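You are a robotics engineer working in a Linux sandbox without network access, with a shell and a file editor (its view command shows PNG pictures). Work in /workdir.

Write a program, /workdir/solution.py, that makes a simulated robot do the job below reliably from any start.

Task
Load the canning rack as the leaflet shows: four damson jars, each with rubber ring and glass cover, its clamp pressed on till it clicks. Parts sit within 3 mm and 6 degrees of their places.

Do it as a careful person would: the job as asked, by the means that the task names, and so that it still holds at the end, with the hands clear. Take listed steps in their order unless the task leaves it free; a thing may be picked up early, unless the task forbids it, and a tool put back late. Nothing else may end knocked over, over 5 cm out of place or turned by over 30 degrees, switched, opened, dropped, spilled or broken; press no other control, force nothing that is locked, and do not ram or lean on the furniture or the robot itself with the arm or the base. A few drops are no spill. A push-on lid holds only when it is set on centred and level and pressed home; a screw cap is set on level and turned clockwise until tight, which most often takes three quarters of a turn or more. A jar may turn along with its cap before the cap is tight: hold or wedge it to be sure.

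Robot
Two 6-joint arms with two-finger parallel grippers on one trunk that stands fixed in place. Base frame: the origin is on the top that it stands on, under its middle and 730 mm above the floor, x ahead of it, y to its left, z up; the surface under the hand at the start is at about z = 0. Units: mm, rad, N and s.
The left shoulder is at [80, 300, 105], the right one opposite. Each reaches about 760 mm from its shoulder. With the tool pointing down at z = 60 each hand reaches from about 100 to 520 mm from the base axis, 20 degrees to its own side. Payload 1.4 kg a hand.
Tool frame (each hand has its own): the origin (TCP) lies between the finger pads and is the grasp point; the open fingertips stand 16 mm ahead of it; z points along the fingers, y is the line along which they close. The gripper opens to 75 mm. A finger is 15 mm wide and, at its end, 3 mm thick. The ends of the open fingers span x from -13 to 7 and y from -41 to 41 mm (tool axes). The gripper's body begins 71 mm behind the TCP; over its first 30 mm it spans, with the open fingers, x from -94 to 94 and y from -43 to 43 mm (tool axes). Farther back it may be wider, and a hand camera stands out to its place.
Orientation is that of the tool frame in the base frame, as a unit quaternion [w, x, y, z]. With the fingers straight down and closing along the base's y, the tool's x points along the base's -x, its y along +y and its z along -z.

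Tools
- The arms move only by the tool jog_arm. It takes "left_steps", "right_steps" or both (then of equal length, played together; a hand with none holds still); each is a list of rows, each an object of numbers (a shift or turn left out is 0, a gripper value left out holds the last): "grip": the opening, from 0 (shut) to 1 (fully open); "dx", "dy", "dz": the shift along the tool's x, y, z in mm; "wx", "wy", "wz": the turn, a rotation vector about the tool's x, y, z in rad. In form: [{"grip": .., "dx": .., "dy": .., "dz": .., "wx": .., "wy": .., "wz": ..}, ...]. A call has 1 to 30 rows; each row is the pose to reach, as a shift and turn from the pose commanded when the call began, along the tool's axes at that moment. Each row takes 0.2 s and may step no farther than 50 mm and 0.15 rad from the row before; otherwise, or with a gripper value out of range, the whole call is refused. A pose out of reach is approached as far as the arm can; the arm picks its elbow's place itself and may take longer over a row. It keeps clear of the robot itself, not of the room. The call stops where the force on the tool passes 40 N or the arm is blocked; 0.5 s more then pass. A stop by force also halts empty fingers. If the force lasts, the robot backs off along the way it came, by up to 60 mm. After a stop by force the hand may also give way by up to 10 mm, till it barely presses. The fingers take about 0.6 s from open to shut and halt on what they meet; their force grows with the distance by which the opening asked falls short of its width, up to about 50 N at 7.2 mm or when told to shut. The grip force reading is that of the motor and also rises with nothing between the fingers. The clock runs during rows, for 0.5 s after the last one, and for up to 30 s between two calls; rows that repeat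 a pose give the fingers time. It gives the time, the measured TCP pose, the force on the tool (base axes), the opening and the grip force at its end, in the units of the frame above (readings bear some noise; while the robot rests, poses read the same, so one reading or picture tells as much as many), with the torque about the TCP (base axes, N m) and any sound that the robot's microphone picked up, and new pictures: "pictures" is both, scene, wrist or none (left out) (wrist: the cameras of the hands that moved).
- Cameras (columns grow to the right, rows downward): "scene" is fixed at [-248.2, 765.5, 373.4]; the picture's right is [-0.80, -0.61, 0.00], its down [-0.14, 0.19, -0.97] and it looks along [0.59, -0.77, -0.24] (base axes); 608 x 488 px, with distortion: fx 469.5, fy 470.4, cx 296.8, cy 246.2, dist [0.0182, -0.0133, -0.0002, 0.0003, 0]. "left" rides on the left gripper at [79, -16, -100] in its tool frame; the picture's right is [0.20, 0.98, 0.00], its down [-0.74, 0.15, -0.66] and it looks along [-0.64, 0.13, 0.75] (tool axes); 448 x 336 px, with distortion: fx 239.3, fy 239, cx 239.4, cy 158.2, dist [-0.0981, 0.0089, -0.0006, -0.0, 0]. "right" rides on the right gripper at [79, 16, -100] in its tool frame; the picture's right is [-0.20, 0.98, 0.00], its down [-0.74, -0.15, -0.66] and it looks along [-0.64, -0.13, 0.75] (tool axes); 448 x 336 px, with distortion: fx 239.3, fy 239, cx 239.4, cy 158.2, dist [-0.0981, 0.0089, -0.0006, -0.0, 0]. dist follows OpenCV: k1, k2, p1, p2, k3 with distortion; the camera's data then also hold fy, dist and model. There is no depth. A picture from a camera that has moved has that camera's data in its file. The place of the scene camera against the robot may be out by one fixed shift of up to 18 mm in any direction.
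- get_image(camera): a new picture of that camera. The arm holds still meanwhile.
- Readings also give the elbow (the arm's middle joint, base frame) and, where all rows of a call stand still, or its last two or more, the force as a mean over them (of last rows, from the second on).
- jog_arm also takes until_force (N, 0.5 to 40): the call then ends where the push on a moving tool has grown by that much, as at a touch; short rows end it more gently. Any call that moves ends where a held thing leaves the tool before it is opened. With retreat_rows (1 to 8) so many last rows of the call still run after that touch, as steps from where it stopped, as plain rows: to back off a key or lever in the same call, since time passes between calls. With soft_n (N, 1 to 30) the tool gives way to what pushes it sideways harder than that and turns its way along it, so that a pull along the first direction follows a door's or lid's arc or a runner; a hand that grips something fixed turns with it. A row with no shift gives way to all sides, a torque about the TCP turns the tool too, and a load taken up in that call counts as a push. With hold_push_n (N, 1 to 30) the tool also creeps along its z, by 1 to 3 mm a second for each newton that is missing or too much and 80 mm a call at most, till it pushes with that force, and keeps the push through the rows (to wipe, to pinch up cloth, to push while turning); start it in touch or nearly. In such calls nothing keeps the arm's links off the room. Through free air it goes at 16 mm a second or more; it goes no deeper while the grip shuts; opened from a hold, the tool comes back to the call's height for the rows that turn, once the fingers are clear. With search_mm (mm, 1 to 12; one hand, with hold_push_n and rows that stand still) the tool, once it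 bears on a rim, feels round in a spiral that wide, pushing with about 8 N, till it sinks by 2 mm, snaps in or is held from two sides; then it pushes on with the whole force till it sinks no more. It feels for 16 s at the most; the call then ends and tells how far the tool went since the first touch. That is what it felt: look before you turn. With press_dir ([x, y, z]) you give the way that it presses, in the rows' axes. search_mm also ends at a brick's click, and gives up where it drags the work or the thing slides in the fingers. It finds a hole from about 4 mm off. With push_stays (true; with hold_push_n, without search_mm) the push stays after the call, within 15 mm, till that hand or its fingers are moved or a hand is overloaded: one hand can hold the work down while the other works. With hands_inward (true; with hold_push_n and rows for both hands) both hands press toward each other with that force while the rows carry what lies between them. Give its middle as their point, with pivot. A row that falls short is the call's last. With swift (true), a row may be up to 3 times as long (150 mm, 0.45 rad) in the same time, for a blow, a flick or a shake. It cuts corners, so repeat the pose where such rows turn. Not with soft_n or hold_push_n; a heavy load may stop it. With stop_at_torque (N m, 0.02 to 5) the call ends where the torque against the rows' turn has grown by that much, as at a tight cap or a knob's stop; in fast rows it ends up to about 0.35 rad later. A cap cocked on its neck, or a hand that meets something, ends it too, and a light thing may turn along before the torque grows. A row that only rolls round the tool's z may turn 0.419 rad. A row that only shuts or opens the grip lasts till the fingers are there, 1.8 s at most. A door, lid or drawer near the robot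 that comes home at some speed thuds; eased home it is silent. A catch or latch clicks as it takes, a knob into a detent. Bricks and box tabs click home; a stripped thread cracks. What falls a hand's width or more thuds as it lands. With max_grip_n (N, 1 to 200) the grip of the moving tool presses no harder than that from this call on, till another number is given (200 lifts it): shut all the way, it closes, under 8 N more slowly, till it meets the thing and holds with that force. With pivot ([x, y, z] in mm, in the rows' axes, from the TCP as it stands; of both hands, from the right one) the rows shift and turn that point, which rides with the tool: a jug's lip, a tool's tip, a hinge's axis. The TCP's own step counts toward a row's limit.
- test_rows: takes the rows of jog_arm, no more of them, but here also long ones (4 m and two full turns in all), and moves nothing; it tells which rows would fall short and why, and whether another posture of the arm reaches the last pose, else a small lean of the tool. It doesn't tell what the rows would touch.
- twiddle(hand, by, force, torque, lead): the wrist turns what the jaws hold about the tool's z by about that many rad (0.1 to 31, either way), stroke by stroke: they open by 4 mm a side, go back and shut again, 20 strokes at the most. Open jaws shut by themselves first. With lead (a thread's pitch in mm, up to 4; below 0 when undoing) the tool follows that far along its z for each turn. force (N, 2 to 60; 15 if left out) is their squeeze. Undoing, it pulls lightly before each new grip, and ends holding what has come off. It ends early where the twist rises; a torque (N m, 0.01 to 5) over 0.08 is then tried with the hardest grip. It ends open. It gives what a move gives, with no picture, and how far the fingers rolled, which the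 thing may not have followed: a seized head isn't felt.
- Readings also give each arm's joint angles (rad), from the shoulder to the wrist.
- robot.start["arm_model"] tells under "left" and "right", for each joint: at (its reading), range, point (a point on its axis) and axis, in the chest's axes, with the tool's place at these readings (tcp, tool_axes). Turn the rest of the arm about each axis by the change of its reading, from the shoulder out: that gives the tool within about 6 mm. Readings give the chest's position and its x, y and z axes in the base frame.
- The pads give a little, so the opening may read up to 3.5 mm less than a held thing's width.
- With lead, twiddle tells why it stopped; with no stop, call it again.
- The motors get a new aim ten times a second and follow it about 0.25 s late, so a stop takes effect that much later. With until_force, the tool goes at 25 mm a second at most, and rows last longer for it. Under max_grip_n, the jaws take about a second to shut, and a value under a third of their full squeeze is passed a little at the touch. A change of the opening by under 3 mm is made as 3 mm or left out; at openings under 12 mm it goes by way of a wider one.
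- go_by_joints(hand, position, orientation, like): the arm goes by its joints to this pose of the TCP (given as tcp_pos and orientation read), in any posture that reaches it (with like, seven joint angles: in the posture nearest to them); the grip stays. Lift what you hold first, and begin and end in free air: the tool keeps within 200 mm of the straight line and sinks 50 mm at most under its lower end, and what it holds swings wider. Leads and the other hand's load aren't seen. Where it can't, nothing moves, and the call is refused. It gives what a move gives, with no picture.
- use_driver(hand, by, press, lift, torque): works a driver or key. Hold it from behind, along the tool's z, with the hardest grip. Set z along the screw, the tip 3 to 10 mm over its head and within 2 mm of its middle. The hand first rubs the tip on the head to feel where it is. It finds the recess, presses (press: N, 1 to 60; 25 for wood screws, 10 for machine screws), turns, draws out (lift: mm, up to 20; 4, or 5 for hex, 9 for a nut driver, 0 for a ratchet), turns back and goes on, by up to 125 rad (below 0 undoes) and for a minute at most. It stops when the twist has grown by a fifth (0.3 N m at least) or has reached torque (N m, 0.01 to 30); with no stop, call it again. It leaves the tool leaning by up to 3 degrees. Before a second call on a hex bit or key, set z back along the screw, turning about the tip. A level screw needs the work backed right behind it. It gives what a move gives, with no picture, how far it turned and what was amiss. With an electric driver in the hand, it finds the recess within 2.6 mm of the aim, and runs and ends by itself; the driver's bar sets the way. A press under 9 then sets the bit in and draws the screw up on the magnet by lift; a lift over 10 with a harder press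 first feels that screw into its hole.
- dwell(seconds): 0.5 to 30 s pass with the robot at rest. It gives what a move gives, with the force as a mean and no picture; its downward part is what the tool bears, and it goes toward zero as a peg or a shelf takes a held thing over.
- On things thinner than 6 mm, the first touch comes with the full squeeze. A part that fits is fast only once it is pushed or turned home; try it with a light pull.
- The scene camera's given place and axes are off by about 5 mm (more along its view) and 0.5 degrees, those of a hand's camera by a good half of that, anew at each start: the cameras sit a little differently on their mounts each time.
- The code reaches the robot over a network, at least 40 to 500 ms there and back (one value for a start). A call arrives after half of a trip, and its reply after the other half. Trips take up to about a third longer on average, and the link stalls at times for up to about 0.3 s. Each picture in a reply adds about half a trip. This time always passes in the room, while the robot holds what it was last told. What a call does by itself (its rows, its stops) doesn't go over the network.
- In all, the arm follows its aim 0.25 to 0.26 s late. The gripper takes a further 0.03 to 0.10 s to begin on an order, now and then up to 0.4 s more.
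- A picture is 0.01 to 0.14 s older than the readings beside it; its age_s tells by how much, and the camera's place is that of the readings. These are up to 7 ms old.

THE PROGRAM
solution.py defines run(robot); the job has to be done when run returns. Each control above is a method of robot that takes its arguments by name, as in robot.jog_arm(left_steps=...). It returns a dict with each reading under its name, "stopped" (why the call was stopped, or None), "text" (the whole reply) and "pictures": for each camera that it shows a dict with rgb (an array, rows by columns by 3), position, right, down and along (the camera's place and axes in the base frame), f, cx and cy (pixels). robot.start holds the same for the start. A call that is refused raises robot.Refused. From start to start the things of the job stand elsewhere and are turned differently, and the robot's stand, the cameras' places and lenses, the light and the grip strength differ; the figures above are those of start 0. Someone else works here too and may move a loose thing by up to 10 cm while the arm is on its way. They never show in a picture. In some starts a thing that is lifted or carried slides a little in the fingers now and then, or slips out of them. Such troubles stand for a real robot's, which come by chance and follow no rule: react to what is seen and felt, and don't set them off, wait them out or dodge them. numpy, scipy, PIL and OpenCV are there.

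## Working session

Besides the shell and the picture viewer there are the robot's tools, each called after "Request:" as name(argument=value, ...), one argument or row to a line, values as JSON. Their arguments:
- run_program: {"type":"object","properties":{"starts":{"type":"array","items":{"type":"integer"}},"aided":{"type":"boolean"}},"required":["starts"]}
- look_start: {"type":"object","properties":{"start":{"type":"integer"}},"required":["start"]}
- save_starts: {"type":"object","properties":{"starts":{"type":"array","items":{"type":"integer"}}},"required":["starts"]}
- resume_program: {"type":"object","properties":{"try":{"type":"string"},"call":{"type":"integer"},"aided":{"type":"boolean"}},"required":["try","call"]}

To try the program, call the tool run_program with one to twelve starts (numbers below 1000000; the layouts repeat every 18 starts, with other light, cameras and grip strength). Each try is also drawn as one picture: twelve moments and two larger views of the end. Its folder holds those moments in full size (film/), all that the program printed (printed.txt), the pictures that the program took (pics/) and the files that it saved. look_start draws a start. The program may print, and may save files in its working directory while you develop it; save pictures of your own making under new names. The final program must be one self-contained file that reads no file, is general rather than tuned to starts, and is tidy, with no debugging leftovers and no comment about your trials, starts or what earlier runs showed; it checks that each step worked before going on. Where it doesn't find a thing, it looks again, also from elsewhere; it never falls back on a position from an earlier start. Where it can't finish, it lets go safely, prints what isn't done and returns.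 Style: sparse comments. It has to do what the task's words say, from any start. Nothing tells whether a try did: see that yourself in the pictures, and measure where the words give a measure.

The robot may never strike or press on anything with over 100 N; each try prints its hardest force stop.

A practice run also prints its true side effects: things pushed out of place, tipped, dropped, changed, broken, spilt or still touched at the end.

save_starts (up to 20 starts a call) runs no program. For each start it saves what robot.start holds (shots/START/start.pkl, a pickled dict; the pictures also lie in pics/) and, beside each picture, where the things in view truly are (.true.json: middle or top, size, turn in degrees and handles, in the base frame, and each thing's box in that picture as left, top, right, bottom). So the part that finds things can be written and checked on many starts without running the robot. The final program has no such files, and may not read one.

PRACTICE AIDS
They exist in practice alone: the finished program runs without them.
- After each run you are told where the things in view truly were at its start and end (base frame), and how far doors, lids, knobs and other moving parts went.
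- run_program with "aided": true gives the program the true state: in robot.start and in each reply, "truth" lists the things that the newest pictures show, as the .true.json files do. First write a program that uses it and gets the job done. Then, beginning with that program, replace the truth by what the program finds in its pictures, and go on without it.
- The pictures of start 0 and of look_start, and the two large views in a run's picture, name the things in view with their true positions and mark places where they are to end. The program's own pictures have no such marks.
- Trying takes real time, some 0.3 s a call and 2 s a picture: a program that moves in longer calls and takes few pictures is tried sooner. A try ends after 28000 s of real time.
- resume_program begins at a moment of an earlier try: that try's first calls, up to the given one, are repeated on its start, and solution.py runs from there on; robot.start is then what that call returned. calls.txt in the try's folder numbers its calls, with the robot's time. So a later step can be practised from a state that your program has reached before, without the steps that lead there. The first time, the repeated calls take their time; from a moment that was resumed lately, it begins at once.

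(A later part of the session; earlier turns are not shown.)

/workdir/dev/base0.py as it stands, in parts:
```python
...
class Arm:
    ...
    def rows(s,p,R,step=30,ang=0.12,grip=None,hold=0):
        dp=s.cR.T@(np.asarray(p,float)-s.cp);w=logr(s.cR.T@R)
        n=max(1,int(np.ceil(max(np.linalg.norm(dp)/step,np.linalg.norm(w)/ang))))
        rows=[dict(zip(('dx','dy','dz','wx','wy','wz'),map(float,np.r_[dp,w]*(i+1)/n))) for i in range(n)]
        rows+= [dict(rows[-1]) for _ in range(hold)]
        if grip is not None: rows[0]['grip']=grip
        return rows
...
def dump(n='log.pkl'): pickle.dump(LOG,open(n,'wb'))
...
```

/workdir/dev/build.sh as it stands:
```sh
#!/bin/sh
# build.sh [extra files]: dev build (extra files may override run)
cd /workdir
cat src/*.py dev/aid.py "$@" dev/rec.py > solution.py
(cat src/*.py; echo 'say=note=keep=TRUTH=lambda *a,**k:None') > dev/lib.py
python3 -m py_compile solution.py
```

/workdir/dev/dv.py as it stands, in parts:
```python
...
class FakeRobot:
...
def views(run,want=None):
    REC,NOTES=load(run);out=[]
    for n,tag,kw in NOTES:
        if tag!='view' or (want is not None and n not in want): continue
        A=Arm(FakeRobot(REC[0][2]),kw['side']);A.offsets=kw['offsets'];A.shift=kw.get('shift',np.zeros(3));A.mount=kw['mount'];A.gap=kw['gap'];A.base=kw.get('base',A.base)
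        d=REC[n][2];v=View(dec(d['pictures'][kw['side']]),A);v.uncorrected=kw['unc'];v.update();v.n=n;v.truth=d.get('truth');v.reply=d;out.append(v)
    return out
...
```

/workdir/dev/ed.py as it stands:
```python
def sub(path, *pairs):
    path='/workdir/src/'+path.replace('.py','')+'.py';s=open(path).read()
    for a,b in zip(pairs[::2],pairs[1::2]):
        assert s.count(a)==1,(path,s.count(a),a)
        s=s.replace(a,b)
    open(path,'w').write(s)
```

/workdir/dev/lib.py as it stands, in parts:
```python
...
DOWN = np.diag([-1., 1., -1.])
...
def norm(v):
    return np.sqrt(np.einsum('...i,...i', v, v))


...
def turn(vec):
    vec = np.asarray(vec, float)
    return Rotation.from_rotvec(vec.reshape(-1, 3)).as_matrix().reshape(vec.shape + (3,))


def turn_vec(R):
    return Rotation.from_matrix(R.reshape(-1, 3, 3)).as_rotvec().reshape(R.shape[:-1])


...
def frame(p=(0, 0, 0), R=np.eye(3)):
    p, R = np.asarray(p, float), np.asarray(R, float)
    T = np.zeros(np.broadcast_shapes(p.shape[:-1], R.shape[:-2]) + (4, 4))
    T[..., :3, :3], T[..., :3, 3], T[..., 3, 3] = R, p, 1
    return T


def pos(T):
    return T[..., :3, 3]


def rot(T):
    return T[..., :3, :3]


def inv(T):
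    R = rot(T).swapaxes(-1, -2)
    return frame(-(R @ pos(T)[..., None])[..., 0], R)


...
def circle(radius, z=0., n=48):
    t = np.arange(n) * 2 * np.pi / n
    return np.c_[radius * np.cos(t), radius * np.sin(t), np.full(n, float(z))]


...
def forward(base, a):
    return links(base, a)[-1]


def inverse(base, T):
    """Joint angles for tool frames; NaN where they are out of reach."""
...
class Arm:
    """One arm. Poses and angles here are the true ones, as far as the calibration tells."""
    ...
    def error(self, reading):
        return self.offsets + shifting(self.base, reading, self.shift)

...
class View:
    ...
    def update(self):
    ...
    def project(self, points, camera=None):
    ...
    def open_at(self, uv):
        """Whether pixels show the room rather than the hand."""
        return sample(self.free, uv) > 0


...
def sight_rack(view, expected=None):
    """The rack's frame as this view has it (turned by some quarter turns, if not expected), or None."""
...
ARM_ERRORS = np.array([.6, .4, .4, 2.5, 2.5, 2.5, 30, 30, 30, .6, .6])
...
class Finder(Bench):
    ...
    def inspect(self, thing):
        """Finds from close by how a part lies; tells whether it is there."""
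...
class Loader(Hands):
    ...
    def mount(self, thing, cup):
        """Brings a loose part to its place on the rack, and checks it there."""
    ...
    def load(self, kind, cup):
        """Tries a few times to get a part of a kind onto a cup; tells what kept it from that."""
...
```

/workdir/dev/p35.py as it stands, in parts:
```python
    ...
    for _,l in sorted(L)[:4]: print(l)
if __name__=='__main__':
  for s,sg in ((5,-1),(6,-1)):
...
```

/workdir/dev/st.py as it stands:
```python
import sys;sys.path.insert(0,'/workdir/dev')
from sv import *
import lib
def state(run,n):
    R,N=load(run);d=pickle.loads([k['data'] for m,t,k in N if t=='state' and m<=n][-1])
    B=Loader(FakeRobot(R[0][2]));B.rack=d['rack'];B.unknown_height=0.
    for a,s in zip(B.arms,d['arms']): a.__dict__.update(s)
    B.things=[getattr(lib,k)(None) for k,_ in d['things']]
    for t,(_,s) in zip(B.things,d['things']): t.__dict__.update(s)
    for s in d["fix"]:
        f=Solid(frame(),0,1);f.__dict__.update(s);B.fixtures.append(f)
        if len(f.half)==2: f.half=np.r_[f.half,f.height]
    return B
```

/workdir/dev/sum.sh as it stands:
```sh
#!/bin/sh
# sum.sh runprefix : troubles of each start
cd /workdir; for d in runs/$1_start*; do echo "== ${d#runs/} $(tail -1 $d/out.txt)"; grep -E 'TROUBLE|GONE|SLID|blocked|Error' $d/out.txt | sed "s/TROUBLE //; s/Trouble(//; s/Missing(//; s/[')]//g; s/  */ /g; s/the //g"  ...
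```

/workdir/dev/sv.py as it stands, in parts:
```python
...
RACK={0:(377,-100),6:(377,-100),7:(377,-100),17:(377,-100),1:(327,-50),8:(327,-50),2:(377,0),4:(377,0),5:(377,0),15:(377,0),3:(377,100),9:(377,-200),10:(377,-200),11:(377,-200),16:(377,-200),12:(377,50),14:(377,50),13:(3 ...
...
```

```bash
cd /workdir/dev && cat > p42.py <<'E'
from st import *
import glob,os
def sights(run,lim=None):
    R,N=load(run);n,k=[(n,k) for n,t,k in N if t=='state'][0];d=pickle.loads(k['data']);D=[]
    for v in views(run,set(range(min(n,lim or n)+1))):
        v.arm.__dict__.update(d['arms'][v.arm.side=='right']);v.update()
        if v.open_at(v.project(pos(d['rack'])+circle(60,0,8))).sum()<3: continue
        T=sight_rack(v,d['rack'])
        if T is not None: D.append((v.n,v.arm.side=='right',v.uncorrected,v.arm.mount@inv(v.camera)@T,v.gap))
    return D,d,R[0][2]
if __name__=='__main__':
  for p in sorted(glob.glob('/workdir/runs/032_*')):
    run=os.path.basename(p);s=int(run.split('start')[1])
    if not os.path.exists(f'/tmp/s_{run}.pkl'):
        D,d,st=sights(run,190);st=dict(st,pictures={});pickle.dump((D,d,st),open(f'/tmp/s_{run}.pkl','wb'))
    D,d,st=pickle.load(open(f'/tmp/s_{run}.pkl','rb'));rack=frame(np.r_[RACK[s%18],18.]);o=f'{s} {s%18}'
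    for side in (0,1):
        A=Arm(FakeRobot(st),('left','right')[side]);U=np.array([x[2] for x in D if x[1]==side]);S=np.array([x[3] for x in D if x[1]==side])
        def res(x):
            y=x*ARM_ERRORS;A.offsets,A.shift=np.radians(y[:6]),y[6:9];A.base=A.nominal_base@frame(R=turn(np.radians(np.r_[y[9:],0])))
            off=inv(rack)@forward(A.base,U+A.error(U))@S
            return np.r_[np.c_[pos(off)/.7,np.degrees(turn_vec(rot(off)))/.17].ravel(),x]
        x=least_squares(res,np.zeros(11),loss='soft_l1',f_scale=2).x;r=res(x)[:-11].reshape(-1,6)
        o+=f" | {pos(forward(A.nominal_base,A.first)).round()} n{len(U)} e{norm(r[:,:3]).mean()*.7:.1f} c{A.shift.round()} start {(pos(forward(A.base,A.first+A.error(A.first))-forward(A.nominal_base,A.first))).round()}"
    print(o.replace('.]',']').replace('. ',' ').replace('  ',' '))
E
python3 p42.py
```

```text
39 3 | [183 529 120] n17 e1.1 c[10 4 -2] start [ 7 -9 -1] | [ 398 -294 127] n16 e1.1 c[-13  1  3] start [ 1 -2 3]
41 5 | [397 295 114] n16 e1.2 c[27 -3 -3] start [-2 0 3] | [ 398 -294 125] n14 e1.0 c[ 1 0 -1] start [-1 -1 3]
42 6 | [398 295 121] n13 e0.9 c[-4 1 0] start [-1 1 3] | [ 396 -294 126] n14 e0.9 c[-17  1  3] start [-1 -2 3]
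44 8 | [398 294 117] n13 e1.0 c[-12  2  2] start [-1 2 3] | [ 399 -294 125] n19 e1.0 c[-3 -1 -1] start [-0 -1 4]
45 9 | [397 294 117] n11 e1.1 c[-2 4 1] start [-1 2 4] | [ 399 -294 125] n19 e1.1 c[ 3 -0 -1] start [-1 -1 3]
46 10 | [397 294 118] n9 e1.7 c[-10  1  0] start [-1 1 4] | [ 220 -508 125] n17 e1.2 c[ 3 2 -2] start [ 0 1 -1]
47 11 | [397 294 117] n9 e0.8 c[ 4 4 -1] start [-1 1 3] | [ 398 -294 125] n15 e0.7 c[-3 -1 -1] start [-1 -0 2]
48 12 | [398 294 119] n19 e1.2 c[12 0 -4] start [-1 1 3] | [ 398 -294 125] n15 e1.1 c[-3 0 -2] start [-0 -1 3]
50 14 | [398 294 107] n20 e1.3 c[21 1 -8] start [-1 2 3] | [ 398 -294 127] n11 e1.0 c[-8 -2 1] start [ 0 -2 2]
51 15 | [397 294 117] n16 e0.9 c[ 3 2 -0] start [-1 1 3] | [ 398 -294 125] n14 e1.0 c[11 -0 -3] start [-1 -0 4]
52 16 | [398 295 117] n8 e1.1 c[-4 3 1] start [0 1 4] | [ 208 -515 125] n17 e1.0 c[-3 -1 3] start [-1 -3 2]
53 17 | [398 294 119] n12 e1.1 c[11 3 -2] start [0 1 3] | [ 397 -295 125] n14 e0.7 c[-9 -0 3] start [-0 -1 3]
```

```bash
cd /workdir && python3 - <<'E'
import sys;sys.path.insert(0,'dev')
from ed import sub
sub('b_arm','''        self.first = self.read.copy()
''','','''        self.parked = ''','''        self.home = inverse(self.base, frame([398, 294 * s, 122], DOWN))
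        self.parked = ''')
sub('d_rack','''            first = forward(arm.base, arm.first + arm.error(arm.first))
            rows.append(pos(first - forward(arm.nominal_base, arm.first)) / 3)
''','''            home = forward(arm.base, arm.home + arm.error(arm.home))
            rows.append(pos(home - forward(arm.nominal_base, arm.home)) / 3)
''','''"""Fit each arm's errors, and the rack's frame, to (view, rack in camera) pairs."""''',
'''"""Fit each arm's errors and the rack's frame to (view, rack in camera) pairs.

    The arms read their tools' places about right in their home posture."""''')
sub('h_find','''plain = free & ((kind is not Clamp) | (np.abs(beyond) > 4))''','''plain = free & ((kind is not Clamp) | ((np.abs(beyond) > 4) & (beyond < 125)))''','(beyond < 135)','(beyond < 108)',
'''    def inspect(self, thing):''','''    def inspect(self, thing, margin=0.):''','''        if score > thing.likely:
            thing.T = seen.T
        return score > thing.likely
''','''        if score > thing.likely + margin:
            thing.T = seen.T
        return score > thing.likely + margin
''')
sub('j_job','self.inspect(thing) if confirm','self.inspect(thing, .05) if confirm','''        if self.inspect(thing):
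            return True
        say''','''        if self.inspect(thing, .04 * min(thing.failures, 3)):
            return True
        say''')
E
sed -i 's/A.first/A.home/g' dev/p42.py; sed -i 's/a.first/a.home/g' dev/lay.py; dev/build.sh; cd dev; python3 p30.py | cut -c1-60; rm -rf ../runs/00* ../runs/01* ../runs/02[0-8]*
```

```text
start13 n14 rack [ 1.7 -0.1]  0.9/2 1.2/3 | n24 rack [ 0.8 -
_start2 n14 rack [1.7 0.1]  1.3/4 1.2/3 | n26 rack [1.6 0.2]
_start0 n14 rack [1.9 0. ]  1.4/3 1.2/7 | n31 rack [ 0.2 -0.
_start1 n14 rack [1.1 0.9]  1.1/5 1.0/5 | n22 rack [1.  0.5]
_start3 n14 rack [1.1 1.4]  1.7/4 1.2/3 | n22 rack [0.1 0.7]
_start4 n14 rack [ 0.4 -0.4]  1.0/2 1.2/7 | n21 rack [ 1.  -
_start5 n14 rack [0.6 0.4]  1.8/5 0.9/2 | n21 rack [0.6 0.9]
_start7 n14 rack [-0.5  0.2]  1.1/3 1.2/7 | n23 rack [-1.2 -
```

Request:
run_program(
  starts=[39,41,42,44,45,46,47,48,50,51,52,53],
  aided=true,
)

```text
start 39: the program ran to its end; ended at 3886 s after 1867 calls; force stops 0; side effects: none; picture: runs/033_start39/film.png
truly, at the start (base frame, mm): damson jar middle [150.0, 50.0, 28.0], turned -86.0 degrees; rubber sealing ring middle [292.0, -90.0, 27.0], turned -90.0 degrees; glass jar cover middle [292.0, 495.0, 29.0], turned -90.0 degrees; damson jar middle [143.0, 382.0, 28.0], turned 94.0 degrees; rubber sealing ring middle [292.0, -185.0, 27.0], turned -90.0 degrees; glass jar cover middle [392.0, 495.0, 29.0], turned -90.0 degrees; damson jar middle [392.0, 295.0, 47.0], turned -81.0 degrees; rubber sealing ring middle [392.0, -90.0, 27.0], turned -90.0 degrees; glass jar cover middle [492.0, 395.0, 29.0], turned -90.0 degrees; damson jar middle [413.0, 410.0, 47.0], turned 86.0 degrees; rubber sealing ring middle [392.0,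 -185.0, 27.0], turned -90.0 degrees; glass jar cover middle [492.0, 295.0, 29.0], turned -90.0 degrees; spring clamp middle [205.0, -376.0, 17.0], turned 10.0 degrees; spring clamp middle [517.0, -250.0, 19.0], turned 117.0 degrees; spring clamp middle [570.0, -82.0, 17.0], turned 112.0 degrees; spring clamp middle [535.0, 42.0, 19.0], turned 146.0 degrees
truly, at the end (base frame, mm):

start 41: the program ran to its end; ended at 2645 s after 1336 calls; force stops 0; side effects: none; picture: runs/033_start41/film.png
truly, at the start (base frame, mm): damson jar middle [215.0, 193.0, 47.0], turned 147.0 degrees; rubber sealing ring middle [292.0, -190.0, 27.0], turned -90.0 degrees; glass jar cover middle [292.0, 395.0, 29.0], turned -90.0 degrees; damson jar middle [143.0, 69.0, 28.0], turned 93.0 degrees; rubber sealing ring middle [292.0, -285.0, 27.0], turned -90.0 degrees; glass jar cover middle [392.0, 395.0, 29.0], turned -90.0 degrees; damson jar middle [402.0, 248.0, 47.0], turned -128.0 degrees; rubber sealing ring middle [392.0, -190.0, 27.0], turned -90.0 degrees; glass jar cover middle [492.0, 295.0, 29.0], turned -90.0 degrees; damson jar middle [363.0, 490.0, 40.0], turned -8.0 degrees; rubber sealing ring middle [392.0, -285.0, 27.0], turned -90.0 degrees; glass jar cover middle [492.0, 195.0, 29.0], turned -90.0 degrees; spring clamp middle [403.0, -397.0, 19.0], turned -70.0 degrees; spring clamp middle [544.0, -253.0, 19.0], turned 123.0 degrees; spring clamp middle [474.0, -334.0, 19.0], turned -165.0 degrees; canning leaflet middle [649.0, 340.0, 133.0], turned -90.0 degrees
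truly, at the end (base frame, mm): damson jar middle [325.0, 53.0, 53.0], turned 125.0 degrees; rubber sealing ring middle [428.0, 51.0, 83.0], turned 23.0 degrees; glass jar cover middle [325.0, 54.0, 90.0], turned -149.0 degrees; damson jar middle [325.0, -53.0, 53.0], turned -9.0 degrees; rubber sealing ring middle [325.0, 53.0, 83.0], turned 18.0 degrees; glass jar cover middle [326.0, -53.0, 90.0], turned -166.0 degrees; damson jar middle [428.0, 51.0, 53.0], turned -144.0 degrees; rubber sealing ring middle [325.0, -53.0, 83.0], turned 71.0 degrees; glass jar cover middle [428.0, 51.0, 90.0], turned -121.0 degrees; damson jar middle [428.0, -52.0, 53.0], turned -127.0 degrees; rubber sealing ring middle [427.0, -51.0, 83.0], turned 10.0 degrees; glass jar cover middle [426.0, -52.0, 90.0], turned -120.0 degrees; spring clamp middle [325.0, 53.0, 88.0], turned 89.0 degrees; spring clamp middle [325.0, -53.0, 88.0], turned 91.0 degrees; spring clamp middle [428.0, -52.0, 88.0], turned 90.0 degrees; spring clamp middle [428.0, 51.0, 88.0], turned 91.0 degrees

start 42: the program ran to its end; ended at 2396 s after 1279 calls; force stops 0; side effects: none; picture: runs/033_start42/film.png
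truly, at the start (base frame, mm): damson jar middle [140.0, -45.0, 28.0], turned 170.0 degrees; rubber sealing ring middle [292.0, -290.0, 27.0], turned -90.0 degrees; glass jar cover middle [292.0, 295.0, 29.0], turned -90.0 degrees; damson jar middle [180.0, 195.0, 39.0], turned 97.0 degrees; rubber sealing ring middle [292.0, -385.0, 27.0], turned -90.0 degrees; glass jar cover middle [392.0, 295.0, 29.0], turned -90.0 degrees; damson jar middle [392.0, 95.0, 47.0], turned -81.0 degrees; rubber sealing ring middle [392.0, -290.0, 27.0], turned -90.0 degrees; glass jar cover middle [492.0, 195.0, 29.0], turned -90.0 degrees; damson jar middle [407.0, 186.0, 47.0], turned -49.0 degrees; rubber sealing ring middle [392.0, -385.0, 27.0], turned -90.0 degrees; glass jar cover middle [492.0, 95.0, 29.0], turned -90.0 degrees; spring clamp middle [166.0, -359.0, 7.0], turned 66.0 degrees; spring clamp middle [493.0, -289.0, 19.0], turned -127.0 degrees; spring clamp middle [520.0, -466.0, 19.0], turned -108.0 degrees; spring clamp middle [529.0, -391.0, 19.0], turned -61.0 degrees
truly, at the end (base frame, mm): damson jar middle [324.0, -49.0, 53.0], turned -66.0 degrees; rubber sealing ring middle [429.0, -48.0, 83.0], turned -7.0 degrees; glass jar cover middle [324.0, -49.0, 90.0], turned 179.0 degrees; damson jar middle [429.0, -47.0, 53.0], turned 158.0 degrees; rubber sealing ring middle [427.0, -152.0, 83.0], turned -127.0 degrees; glass jar cover middle [427.0, -152.0, 90.0], turned -134.0 degrees; damson jar middle [428.0, -152.0, 53.0], turned -109.0 degrees; rubber sealing ring middle [324.0, -49.0, 83.0], turned -5.0 degrees; glass jar cover middle [427.0, -47.0, 90.0], turned -125.0 degrees; damson jar middle [325.0, -153.0, 53.0], turned -92.0 degrees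; rubber sealing ring middle [325.0, -153.0, 83.0], turned -119.0 degrees; glass jar cover middle [325.0, -153.0, 90.0], turned -111.0 degrees; spring clamp middle [325.0, -153.0, 88.0], turned 90.0 degrees; spring clamp middle [428.0, -152.0, 88.0], turned 89.0 degrees; spring clamp middle [324.0, -49.0, 88.0], turned -91.0 degrees; spring clamp middle [429.0, -47.0, 88.0], turned 90.0 degrees

start 44: the program ran to its end; ended at 2262 s after 1133 calls; force stops 0; side effects: none; picture: runs/033_start44/film.png
truly, at the start (base frame, mm): damson jar middle [122.0, -85.0, 35.0], turned 1.0 degrees; rubber sealing ring middle [242.0, -240.0, 27.0], turned -90.0 degrees; glass jar cover middle [242.0, 345.0, 29.0], turned -90.0 degrees; damson jar middle [103.0, 95.0, 28.0], turned -92.0 degrees; rubber sealing ring middle [242.0, -335.0, 27.0], turned -90.0 degrees; glass jar cover middle [342.0, 345.0, 29.0], turned -90.0 degrees; damson jar middle [319.0, 145.0, 47.0], turned -114.0 degrees; rubber sealing ring middle [342.0, -240.0, 27.0], turned -90.0 degrees; glass jar cover middle [442.0, 245.0, 29.0], turned -90.0 degrees; damson jar middle [342.0, 245.0, 47.0], turned -69.0 degrees; rubber sealing ring middle [342.0, -335.0, 27.0], turned -90.0 degrees; glass jar cover middle [442.0, 145.0, 29.0], turned -90.0 degrees; spring clamp middle [405.0, -213.0, 19.0], turned 110.0 degrees; spring clamp middle [462.0, -295.0, 19.0], turned -167.0 degrees; spring clamp middle [438.0, -513.0, 18.0], turned 36.0 degrees; canning leaflet middle [599.0, 290.0, 133.0], turned -90.0 degrees
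truly, at the end (base frame, mm): damson jar middle [380.0, -103.0, 53.0], turned 3.0 degrees; rubber sealing ring middle [274.0, 2.0, 83.0], turned -147.0 degrees; glass jar cover middle [275.0, 1.0, 90.0], turned 150.0 degrees; damson jar middle [274.0, -103.0, 53.0], turned 63.0 degrees; rubber sealing ring middle [274.0, -103.0, 83.0], turned -85.0 degrees; glass jar cover middle [274.0, -103.0, 90.0], turned -179.0 degrees; damson jar middle [380.0, 1.0, 53.0], turned -129.0 degrees; rubber sealing ring middle [380.0, 1.0, 83.0], turned 24.0 degrees; glass jar cover middle [381.0, 1.0, 90.0], turned -120.0 degrees; damson jar middle [274.0, 2.0, 53.0], turned -129.0 degrees; rubber sealing ring middle [381.0, -103.0, 83.0], turned -104.0 degrees; glass jar cover middle [381.0, -103.0, 90.0], turned -120.0 degrees; spring clamp middle [274.0, -103.0, 88.0], turned 90.0 degrees; spring clamp middle [380.0, -103.0, 88.0], turned 90.0 degrees; spring clamp middle [274.0, 2.0, 88.0], turned 89.0 degrees; spring clamp middle [380.0, 1.0, 88.0], turned 91.0 degrees

start 45: the program ran to its end; ended at 2882 s after 1340 calls; force stops 0; side effects: none; picture: runs/033_start45/film.png
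truly, at the start (base frame, mm): damson jar middle [151.0, 275.0, 28.0], turned -91.0 degrees; rubber sealing ring middle [292.0, -390.0, 27.0], turned -90.0 degrees; glass jar cover middle [292.0, 195.0, 29.0], turned -90.0 degrees; damson jar middle [145.0, 128.0, 28.0], turned -88.0 degrees; rubber sealing ring middle [292.0, -485.0, 27.0], turned -90.0 degrees; glass jar cover middle [392.0, 195.0, 29.0], turned -90.0 degrees; damson jar middle [375.0, -13.0, 47.0], turned -165.0 degrees; rubber sealing ring middle [392.0, -390.0, 27.0], turned -90.0 degrees; glass jar cover middle [492.0, 95.0, 29.0], turned -90.0 degrees; damson jar middle [392.0, 95.0, 47.0], turned -69.0 degrees; rubber sealing ring middle [392.0, -485.0, 27.0], turned -90.0 degrees; glass jar cover middle [492.0, -5.0, 29.0], turned -90.0 degrees; spring clamp middle [176.0, -604.0, 7.0], turned -88.0 degrees; spring clamp middle [332.0, -595.0, 29.0], turned -90.0 degrees; spring clamp middle [460.0, -569.0, 19.0], turned 100.0 degrees; spring clamp middle [535.0, -566.0, 19.0], turned 166.0 degrees
truly, at the end (base frame, mm): damson jar middle [326.0, -149.0, 53.0], turned 114.0 degrees; rubber sealing ring middle [430.0, -148.0, 83.0], turned -45.0 degrees; glass jar cover middle [429.0, -253.0, 90.0], turned -149.0 degrees; damson jar middle [324.0, -252.0, 53.0], turned 124.0 degrees; rubber sealing ring middle [325.0, -149.0, 83.0], turned -133.0 degrees; glass jar cover middle [323.0, -252.0, 90.0], turned -167.0 degrees; damson jar middle [429.0, -149.0, 53.0], turned 166.0 degrees; rubber sealing ring middle [429.0, -252.0, 83.0], turned -81.0 degrees; glass jar cover middle [326.0, -149.0, 90.0], turned -120.0 degrees; damson jar middle [429.0, -253.0, 53.0], turned -116.0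 degrees; rubber sealing ring middle [323.0, -253.0, 83.0], turned -121.0 degrees; glass jar cover middle [429.0, -148.0, 90.0], turned -105.0 degrees; spring clamp middle [429.0, -253.0, 88.0], turned 91.0 degrees; spring clamp middle [429.0, -149.0, 88.0], turned -90.0 degrees; spring clamp middle [324.0, -252.0, 88.0], turned -90.0 degrees; spring clamp middle [326.0, -149.0, 88.0], turned 90.0 degrees

start 46: the program ran to its end; ended at 2966 s after 1328 calls; force stops 0; side effects: none; picture: runs/033_start46/film.png
truly, at the start (base frame, mm): damson jar middle [180.0, 73.0, 40.0], turned -118.0 degrees; rubber sealing ring middle [292.0, -390.0, 27.0], turned -90.0 degrees; glass jar cover middle [292.0, 195.0, 29.0], turned -90.0 degrees; damson jar middle [292.0, 95.0, 47.0], turned -93.0 degrees; rubber sealing ring middle [292.0, -485.0, 27.0], turned -90.0 degrees; glass jar cover middle [392.0, 195.0, 29.0], turned -90.0 degrees; damson jar middle [443.0, 337.0, 28.0], turned 1.0 degrees; rubber sealing ring middle [392.0, -390.0, 27.0], turned -90.0 degrees; glass jar cover middle [492.0, 95.0, 29.0], turned -90.0 degrees; damson jar middle [401.0, 18.0, 47.0], turned -13.0 degrees; rubber sealing ring middle [392.0, -485.0, 27.0], turned -90.0 degrees; glass jar cover middle [492.0, -5.0, 29.0], turned -90.0 degrees; spring clamp middle [232.0, -444.0, 19.0], turned -87.0 degrees; spring clamp middle [497.0, -655.0, 19.0], turned -117.0 degrees; spring clamp middle [472.0, -514.0, 19.0], turned 119.0 degrees; spring clamp middle [480.0, -382.0, 19.0], turned 135.0 degrees
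truly, at the end (base frame, mm): damson jar middle [429.0, -251.0, 53.0], turned 137.0 degrees; rubber sealing ring middle [429.0, -250.0, 83.0], turned -16.0 degrees; glass jar cover middle [429.0, -250.0, 90.0], turned -150.0 degrees; damson jar middle [428.0, -147.0, 53.0], turned -133.0 degrees; rubber sealing ring middle [428.0, -147.0, 83.0], turned -116.0 degrees; glass jar cover middle [324.0, -147.0, 90.0], turned -138.0 degrees; damson jar middle [325.0, -147.0, 53.0], turned -74.0 degrees; rubber sealing ring middle [325.0, -147.0, 83.0], turned -147.0 degrees; glass jar cover middle [324.0, -251.0, 90.0], turned -151.0 degrees; damson jar middle [325.0, -251.0, 53.0], turned -56.0 degrees; rubber sealing ring middle [325.0, -251.0, 83.0], turned -50.0 degrees; glass jar cover middle [429.0, -147.0, 90.0], turned -106.0 degrees; spring clamp middle [428.0, -147.0, 88.0], turned 90.0 degrees; spring clamp middle [325.0, -147.0, 88.0], turned 90.0 degrees; spring clamp middle [325.0, -251.0, 88.0], turned -89.0 degrees; spring clamp middle [429.0, -251.0, 88.0], turned 90.0 degrees

start 47: the program ran to its end; ended at 2359 s after 1267 calls; force stops 0; side effects: none; picture: runs/033_start47/film.png
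truly, at the start (base frame, mm): damson jar middle [177.0, 58.0, 35.0], turned 30.0 degrees; rubber sealing ring middle [292.0, -390.0, 27.0], turned -90.0 degrees; glass jar cover middle [292.0, 195.0, 29.0], turned -90.0 degrees; damson jar middle [184.0, 154.0, 40.0], turned 105.0 degrees; rubber sealing ring middle [292.0, -485.0, 27.0], turned -90.0 degrees; glass jar cover middle [392.0, 195.0, 29.0], turned -90.0 degrees; damson jar middle [392.0, -5.0, 47.0], turned -81.0 degrees; rubber sealing ring middle [392.0, -390.0, 27.0], turned -90.0 degrees; glass jar cover middle [492.0, 95.0, 29.0], turned -90.0 degrees; damson jar middle [392.0, 95.0, 47.0], turned -69.0 degrees; rubber sealing ring middle [392.0, -485.0, 27.0], turned -90.0 degrees; glass jar cover middle [492.0, -5.0, 29.0], turned -90.0 degrees; spring clamp middle [192.0, -350.0, 15.0], turned -152.0 degrees; spring clamp middle [496.0, -445.0, 19.0], turned -111.0 degrees; spring clamp middle [432.0, -586.0, 19.0], turned -38.0 degrees; spring clamp middle [542.0, -635.0, 19.0], turned -14.0 degrees
truly, at the end (base frame, mm): damson jar middle [429.0, -147.0, 53.0], turned -29.0 degrees; rubber sealing ring middle [429.0, -253.0, 83.0], turned -57.0 degrees; glass jar cover middle [429.0, -251.0, 90.0], turned -150.0 degrees; damson jar middle [325.0, -251.0, 53.0], turned -30.0 degrees; rubber sealing ring middle [430.0, -147.0, 83.0], turned -114.0 degrees; glass jar cover middle [323.0, -147.0, 90.0], turned -137.0 degrees; damson jar middle [429.0, -252.0, 53.0], turned -124.0 degrees; rubber sealing ring middle [323.0, -147.0, 83.0], turned -139.0 degrees; damson jar middle [324.0, -147.0, 53.0], turned -99.0 degrees; rubber sealing ring middle [316.0, -279.0, 62.0], turned 160.0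 degrees; glass jar cover middle [431.0, -147.0, 90.0], turned -105.0 degrees; spring clamp middle [191.0, -350.0, 15.0], turned -152.0 degrees; spring clamp middle [429.0, -147.0, 88.0], turned -91.0 degrees; spring clamp middle [429.0, -252.0, 88.0], turned 90.0 degrees; spring clamp middle [324.0, -147.0, 88.0], turned 89.0 degrees
Not done: cup 4 lacks its ring and what goes on it (no ring was found).

start 48: the program ran to its end; ended at 5657 s after 2590 calls; force stops 2, the hardest at 61 N; side effects: none; picture: runs/033_start48/film.png
truly, at the start (base frame, mm): damson jar middle [143.0, 449.0, 28.0], turned -92.0 degrees; rubber sealing ring middle [292.0, -140.0, 27.0], turned -90.0 degrees; glass jar cover middle [292.0, 445.0, 29.0], turned -90.0 degrees; damson jar middle [144.0, 70.0, 28.0], turned -90.0 degrees; rubber sealing ring middle [292.0, -235.0, 27.0], turned -90.0 degrees; glass jar cover middle [392.0, 445.0, 29.0], turned -90.0 degrees; damson jar middle [473.0, 489.0, 47.0], turned -160.0 degrees; rubber sealing ring middle [392.0, -140.0, 27.0], turned -90.0 degrees; glass jar cover middle [492.0, 345.0, 29.0], turned -90.0 degrees; damson jar middle [408.0, 339.0, 47.0], turned -33.0 degrees; rubber sealing ring middle [392.0, -235.0, 27.0], turned -90.0 degrees; glass jar cover middle [492.0, 245.0, 29.0], turned -90.0 degrees; spring clamp middle [208.0, -253.0, 18.0], turned -167.0 degrees; spring clamp middle [544.0, -357.0, 19.0], turned -24.0 degrees; spring clamp middle [461.0, -326.0, 19.0], turned -101.0 degrees; spring clamp middle [476.0, -145.0, 19.0], turned -24.0 degrees
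truly, at the end (base frame, mm): damson jar middle [324.0, -2.0, 53.0], turned 95.0 degrees; rubber sealing ring middle [325.0, -1.0, 83.0], turned 22.0 degrees; glass jar cover middle [323.0, 101.0, 90.0], turned -119.0 degrees; damson jar middle [324.0, 102.0, 53.0], turned 42.0 degrees; rubber sealing ring middle [422.0, 140.0, 66.0], turned 7.0 degrees; glass jar cover middle [420.0, 147.0, 67.0], turned -158.0 degrees; rubber sealing ring middle [323.0, 101.0, 83.0], turned 13.0 degrees; glass jar cover middle [323.0, -2.0, 90.0], turned -136.0 degrees; damson jar middle [427.0, 111.0, 58.0], turned -35.0 degrees; spring clamp middle [420.0, 145.0, 68.0], turned 113.0 degrees; spring clamp middle [324.0, 102.0, 88.0], turned 90.0 degrees; spring clamp middle [324.0, -2.0, 88.0], turned 90.0 degrees
Not done: cup 2 lacks its clamp and what goes on it (the clamp did not go home).

start 50: the program ran to its end; ended at 2539 s after 1369 calls; force stops 0; side effects: none; picture: runs/033_start50/film.png
truly, at the start (base frame, mm): damson jar middle [148.0, 444.0, 28.0], turned 82.0 degrees; rubber sealing ring middle [292.0, -140.0, 27.0], turned -90.0 degrees; glass jar cover middle [292.0, 445.0, 29.0], turned -90.0 degrees; damson jar middle [147.0, 241.0, 28.0], turned 84.0 degrees; rubber sealing ring middle [292.0, -235.0, 27.0], turned -90.0 degrees; glass jar cover middle [392.0, 445.0, 29.0], turned -90.0 degrees; damson jar middle [473.0, 500.0, 47.0], turned 2.0 degrees; rubber sealing ring middle [392.0, -140.0, 27.0], turned -90.0 degrees; glass jar cover middle [492.0, 345.0, 29.0], turned -90.0 degrees; damson jar middle [404.0, 361.0, 47.0], turned 22.0 degrees; rubber sealing ring middle [392.0, -235.0, 27.0], turned -90.0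 degrees; glass jar cover middle [492.0, 245.0, 29.0], turned -90.0 degrees; spring clamp middle [192.0, -239.0, 14.0], turned 110.0 degrees; spring clamp middle [374.0, -420.0, 15.0], turned 2.0 degrees; spring clamp middle [501.0, -337.0, 19.0], turned -156.0 degrees; spring clamp middle [461.0, -199.0, 19.0], turned 120.0 degrees
truly, at the end (base frame, mm): damson jar middle [326.0, -2.0, 53.0], turned -149.0 degrees; rubber sealing ring middle [430.0, -3.0, 83.0], turned 18.0 degrees; glass jar cover middle [325.0, 101.0, 90.0], turned -165.0 degrees; damson jar middle [325.0, 101.0, 53.0], turned -134.0 degrees; rubber sealing ring middle [429.0, 103.0, 83.0], turned -7.0 degrees; glass jar cover middle [429.0, 104.0, 90.0], turned -150.0 degrees; damson jar middle [430.0, -2.0, 53.0], turned -74.0 degrees; rubber sealing ring middle [325.0, 101.0, 83.0], turned 35.0 degrees; glass jar cover middle [431.0, -3.0, 90.0], turned -135.0 degrees; damson jar middle [430.0, 103.0, 53.0], turned -24.0 degrees; rubber sealing ring middle [326.0, -3.0, 83.0], turned -153.0 degrees; glass jar cover middle [325.0, -2.0, 90.0], turned -135.0 degrees; spring clamp middle [326.0, -2.0, 88.0], turned 90.0 degrees; spring clamp middle [430.0, 103.0, 88.0], turned 90.0 degrees; spring clamp middle [325.0, 101.0, 88.0], turned -90.0 degrees; spring clamp middle [430.0, -2.0, 88.0], turned 90.0 degrees

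start 51: the program ran to its end; ended at 2698 s after 1365 calls; force stops 0; side effects: none; picture: runs/033_start51/film.png
truly, at the start (base frame, mm): damson jar middle [215.0, 196.0, 47.0], turned 101.0 degrees; rubber sealing ring middle [292.0, -190.0, 27.0], turned -90.0 degrees; glass jar cover middle [292.0, 395.0, 29.0], turned -90.0 degrees; damson jar middle [185.0, 101.0, 40.0], turned 97.0 degrees; rubber sealing ring middle [292.0, -285.0, 27.0], turned -90.0 degrees; glass jar cover middle [392.0, 395.0, 29.0], turned -90.0 degrees; damson jar middle [377.0, 206.0, 47.0], turned -4.0 degrees; rubber sealing ring middle [392.0, -190.0, 27.0], turned -90.0 degrees; glass jar cover middle [492.0, 295.0, 29.0], turned -90.0 degrees; damson jar middle [392.0, 295.0, 47.0], turned -69.0 degrees; rubber sealing ring middle [392.0, -285.0, 27.0], turned -90.0 degrees; glass jar cover middle [492.0, 195.0, 29.0], turned -90.0 degrees; spring clamp middle [223.0, -140.0, 19.0], turned -87.0 degrees; spring clamp middle [549.0, -389.0, 17.0], turned 16.0 degrees; spring clamp middle [463.0, -253.0, 19.0], turned -107.0 degrees; spring clamp middle [355.0, -401.0, 19.0], turned 155.0 degrees
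truly, at the end (base frame, mm): damson jar middle [429.0, -53.0, 53.0], turned 42.0 degrees; rubber sealing ring middle [323.0, 52.0, 83.0], turned 20.0 degrees; glass jar cover middle [323.0, 53.0, 90.0], turned 165.0 degrees; damson jar middle [325.0, -51.0, 53.0], turned 37.0 degrees; rubber sealing ring middle [325.0, -52.0, 83.0], turned -162.0 degrees; glass jar cover middle [324.0, -52.0, 90.0], turned -163.0 degrees; damson jar middle [324.0, 53.0, 53.0], turned -34.0 degrees; rubber sealing ring middle [429.0, -54.0, 83.0], turned 16.0 degrees; glass jar cover middle [430.0, -53.0, 90.0], turned -140.0 degrees; damson jar middle [428.0, 53.0, 53.0], turned -100.0 degrees; rubber sealing ring middle [428.0, 53.0, 83.0], turned -8.0 degrees; glass jar cover middle [427.0, 53.0, 90.0], turned -108.0 degrees; spring clamp middle [324.0, 53.0, 88.0], turned 90.0 degrees; spring clamp middle [325.0, -51.0, 88.0], turned 90.0 degrees; spring clamp middle [428.0, 53.0, 88.0], turned 90.0 degrees; spring clamp middle [429.0, -53.0, 88.0], turned 90.0 degrees

start 52: the program ran to its end; ended at 2251 s after 1196 calls; force stops 0; side effects: none; picture: runs/033_start52/film.png
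truly, at the start (base frame, mm): damson jar middle [168.0, 74.0, 35.0], turned -99.0 degrees; rubber sealing ring middle [292.0, -390.0, 27.0], turned -90.0 degrees; glass jar cover middle [292.0, 195.0, 29.0], turned -90.0 degrees; damson jar middle [287.0, -11.0, 47.0], turned 120.0 degrees; rubber sealing ring middle [292.0, -485.0, 27.0], turned -90.0 degrees; glass jar cover middle [392.0, 195.0, 29.0], turned -90.0 degrees; damson jar middle [405.0, 3.0, 47.0], turned -43.0 degrees; rubber sealing ring middle [392.0, -390.0, 27.0], turned -90.0 degrees; glass jar cover middle [492.0, 95.0, 29.0], turned -90.0 degrees; damson jar middle [487.0, 185.0, 47.0], turned -157.0 degrees; rubber sealing ring middle [392.0, -485.0, 27.0], turned -90.0 degrees; glass jar cover middle [492.0, -5.0, 29.0], turned -90.0 degrees; spring clamp middle [173.0, -398.0, 7.0], turned -162.0 degrees; spring clamp middle [512.0, -429.0, 19.0], turned 114.0 degrees; spring clamp middle [336.0, -591.0, 19.0], turned 28.0 degrees; spring clamp middle [509.0, -365.0, 19.0], turned 168.0 degrees
truly, at the end (base frame, mm): damson jar middle [428.0, -253.0, 53.0], turned -171.0 degrees; rubber sealing ring middle [428.0, -252.0, 83.0], turned -57.0 degrees; glass jar cover middle [427.0, -253.0, 90.0], turned -150.0 degrees; damson jar middle [428.0, -147.0, 53.0], turned 89.0 degrees; rubber sealing ring middle [428.0, -148.0, 83.0], turned -88.0 degrees; glass jar cover middle [323.0, -148.0, 90.0], turned -132.0 degrees; damson jar middle [324.0, -252.0, 53.0], turned -102.0 degrees; rubber sealing ring middle [324.0, -149.0, 83.0], turned -76.0 degrees; glass jar cover middle [323.0, -252.0, 90.0], turned -150.0 degrees; damson jar middle [324.0, -148.0, 53.0], turned 156.0 degrees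; rubber sealing ring middle [323.0, -253.0, 83.0], turned 80.0 degrees; glass jar cover middle [427.0, -148.0, 90.0], turned -104.0 degrees; spring clamp middle [324.0, -252.0, 88.0], turned 91.0 degrees; spring clamp middle [428.0, -253.0, 88.0], turned 91.0 degrees; spring clamp middle [428.0, -147.0, 88.0], turned 90.0 degrees; spring clamp middle [324.0, -148.0, 88.0], turned 90.0 degrees

start 53: the program ran to its end; ended at 5945 s after 3328 calls; force stops 6, the hardest at 92 N; side effects: none; picture: runs/033_start53/film.png
truly, at the start (base frame, mm): damson jar middle [218.0, 70.0, 47.0], turned -168.0 degrees; rubber sealing ring middle [292.0, -290.0, 27.0], turned -90.0 degrees; glass jar cover middle [292.0, 295.0, 29.0], turned -90.0 degrees; damson jar middle [180.0, 204.0, 39.0], turned -166.0 degrees; rubber sealing ring middle [292.0, -385.0, 27.0], turned -90.0 degrees; glass jar cover middle [392.0, 295.0, 29.0], turned -90.0 degrees; damson jar middle [406.0, 70.0, 47.0], turned 102.0 degrees; rubber sealing ring middle [392.0, -290.0, 27.0], turned -90.0 degrees; glass jar cover middle [492.0, 195.0, 29.0], turned -90.0 degrees; damson jar middle [386.0, 211.0, 47.0], turned -56.0 degrees; rubber sealing ring middle [392.0, -385.0, 27.0], turned -90.0 degrees; glass jar cover middle [492.0, 95.0, 29.0], turned -90.0 degrees; spring clamp middle [199.0, -344.0, 16.0], turned 156.0 degrees; spring clamp middle [433.0, -460.0, 19.0], turned -166.0 degrees; spring clamp middle [495.0, -362.0, 19.0], turned 136.0 degrees; spring clamp middle [516.0, -524.0, 19.0], turned -114.0 degrees
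truly, at the end (base frame, mm): damson jar middle [565.0, -276.0, 34.0], turned 113.0 degrees; rubber sealing ring middle [260.0, 135.0, 13.0], turned -97.0 degrees; glass jar cover middle [323.0, -49.0, 90.0], turned -154.0 degrees; damson jar middle [323.0, -48.0, 53.0], turned 32.0 degrees; rubber sealing ring middle [581.0, -356.0, 28.0], turned 116.0 degrees; glass jar cover middle [322.0, -153.0, 90.0], turned -74.0 degrees; damson jar middle [322.0, -153.0, 53.0], turned 68.0 degrees; rubber sealing ring middle [323.0, -49.0, 83.0], turned 1.0 degrees; glass jar cover middle [575.0, -360.0, 29.0], turned 106.0 degrees; damson jar middle [609.0, -345.0, 28.0], turned 113.0 degrees; rubber sealing ring middle [322.0, -153.0, 83.0], turned -136.0 degrees; glass jar cover middle [408.0, -239.0, 18.0], turned 172.0 degrees; spring clamp middle [385.0, -160.0, 25.0], turned 98.0 degrees; spring clamp middle [576.0, -359.0, 29.0], turned -67.0 degrees; spring clamp middle [323.0, -48.0, 88.0], turned 90.0 degrees; spring clamp middle [322.0, -153.0, 88.0], turned -90.0 degrees
Not done: cup 1 lacks its clamp and what goes on it (something is in the way of the clamp).
Not done: cup 2 lacks its clamp and what goes on it (the clamp lies awkwardly in the hand).
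```

```bash
cd /workdir; dev/sum.sh 033 60 9 | cut -c1-520
```

```text
== 033_start39 cpu 241
[1244] clamp did not go home;[1418] clamp did not go home;[1647] GONE clamp [483.34 -44.87 28.69];[1793] clamp did not go home;
== 033_start41 cpu 152
[287] GONE jar [215.23 195.73 46.41];[345] SLID 0.36 0.62;[904] SLID 0.57 0.78;[1076] clamp did not go home;
== 033_start42 cpu 143
[268] SLID 0.4 0.55;[722] fingers missed cover;[875] SLID 0.54 0.77;[877] SLID 0.57 0.74;
== 033_start44 cpu 151
[1087] SLID 0.64 0.85;
== 033_start45 cpu 166
[308] blocked 44.77 [ 0.34 -2.63 -7.23] [-0.8 0.6 1.2] [-0.0;[308] hand met something;[402] blocked 21.31 [-0.1 -0.14 -6.99] [-0.6 0.4 1.4] [-0.03;[402] hand met something;[1087] something is in way of clamp;[1244] SLID 0.55 0.71;
== 033_start46 cpu 146
[254] SLID 0.21 0.36;[279] jar did not go home;[296] SLID 0.23 0.48;[350] SLID 0.53 0.69;[1154] SLID 0.47 0.71;
== 033_start47 cpu 142
[123] GONE jar [393.44 -4.59 47.14];[587] ring is not in its place;[607] GONE ring [ 325.25 -252.61 84.25];[852] no ring was found;
== 033_start48 cpu 352
[210] blocked 0 [ -0.84 -3.79 -16.54] [-0.7 -0.4 0.3] [-0.04;[210] hand met something;[344] ring is not there;[1045] SLID 0.64 0.81;[1179] clamp did not go home;[1218] GONE clamp [ 475.61 -145.73 18.91];[1261] blocked 0 [-0.48 -0.37 -5.16] [-8.4 1.2 9.2] [-0.99 -;[1261] hand met something;[1472] clamp did not go home;
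== 033_start50 cpu 162
[293] blocked 0 [ 0.52 -4.24 -15.35] [0. 2.9 6.2] [-0.37 0.5;[293] hand met something;[545] ring is not there;[564] GONE ring [ 391.54 -245.96 27.26];
== 033_start51 cpu 162

== 033_start52 cpu 147

== 033_start53 cpu 437
[119] SLID 0.25 0.44;[281] jar slipped out;[301] GONE jar [346.75 2.74 243.9 ];[888] cover slipped out;[903] GONE cover [422.93 202.37 103.67];[1120] clamp did not go home;[1164] GONE clamp [ 495.87 -246.97 41.98];[1292] SLID 0.52 0.7;[1348] SLID 0.53 0.68;
```

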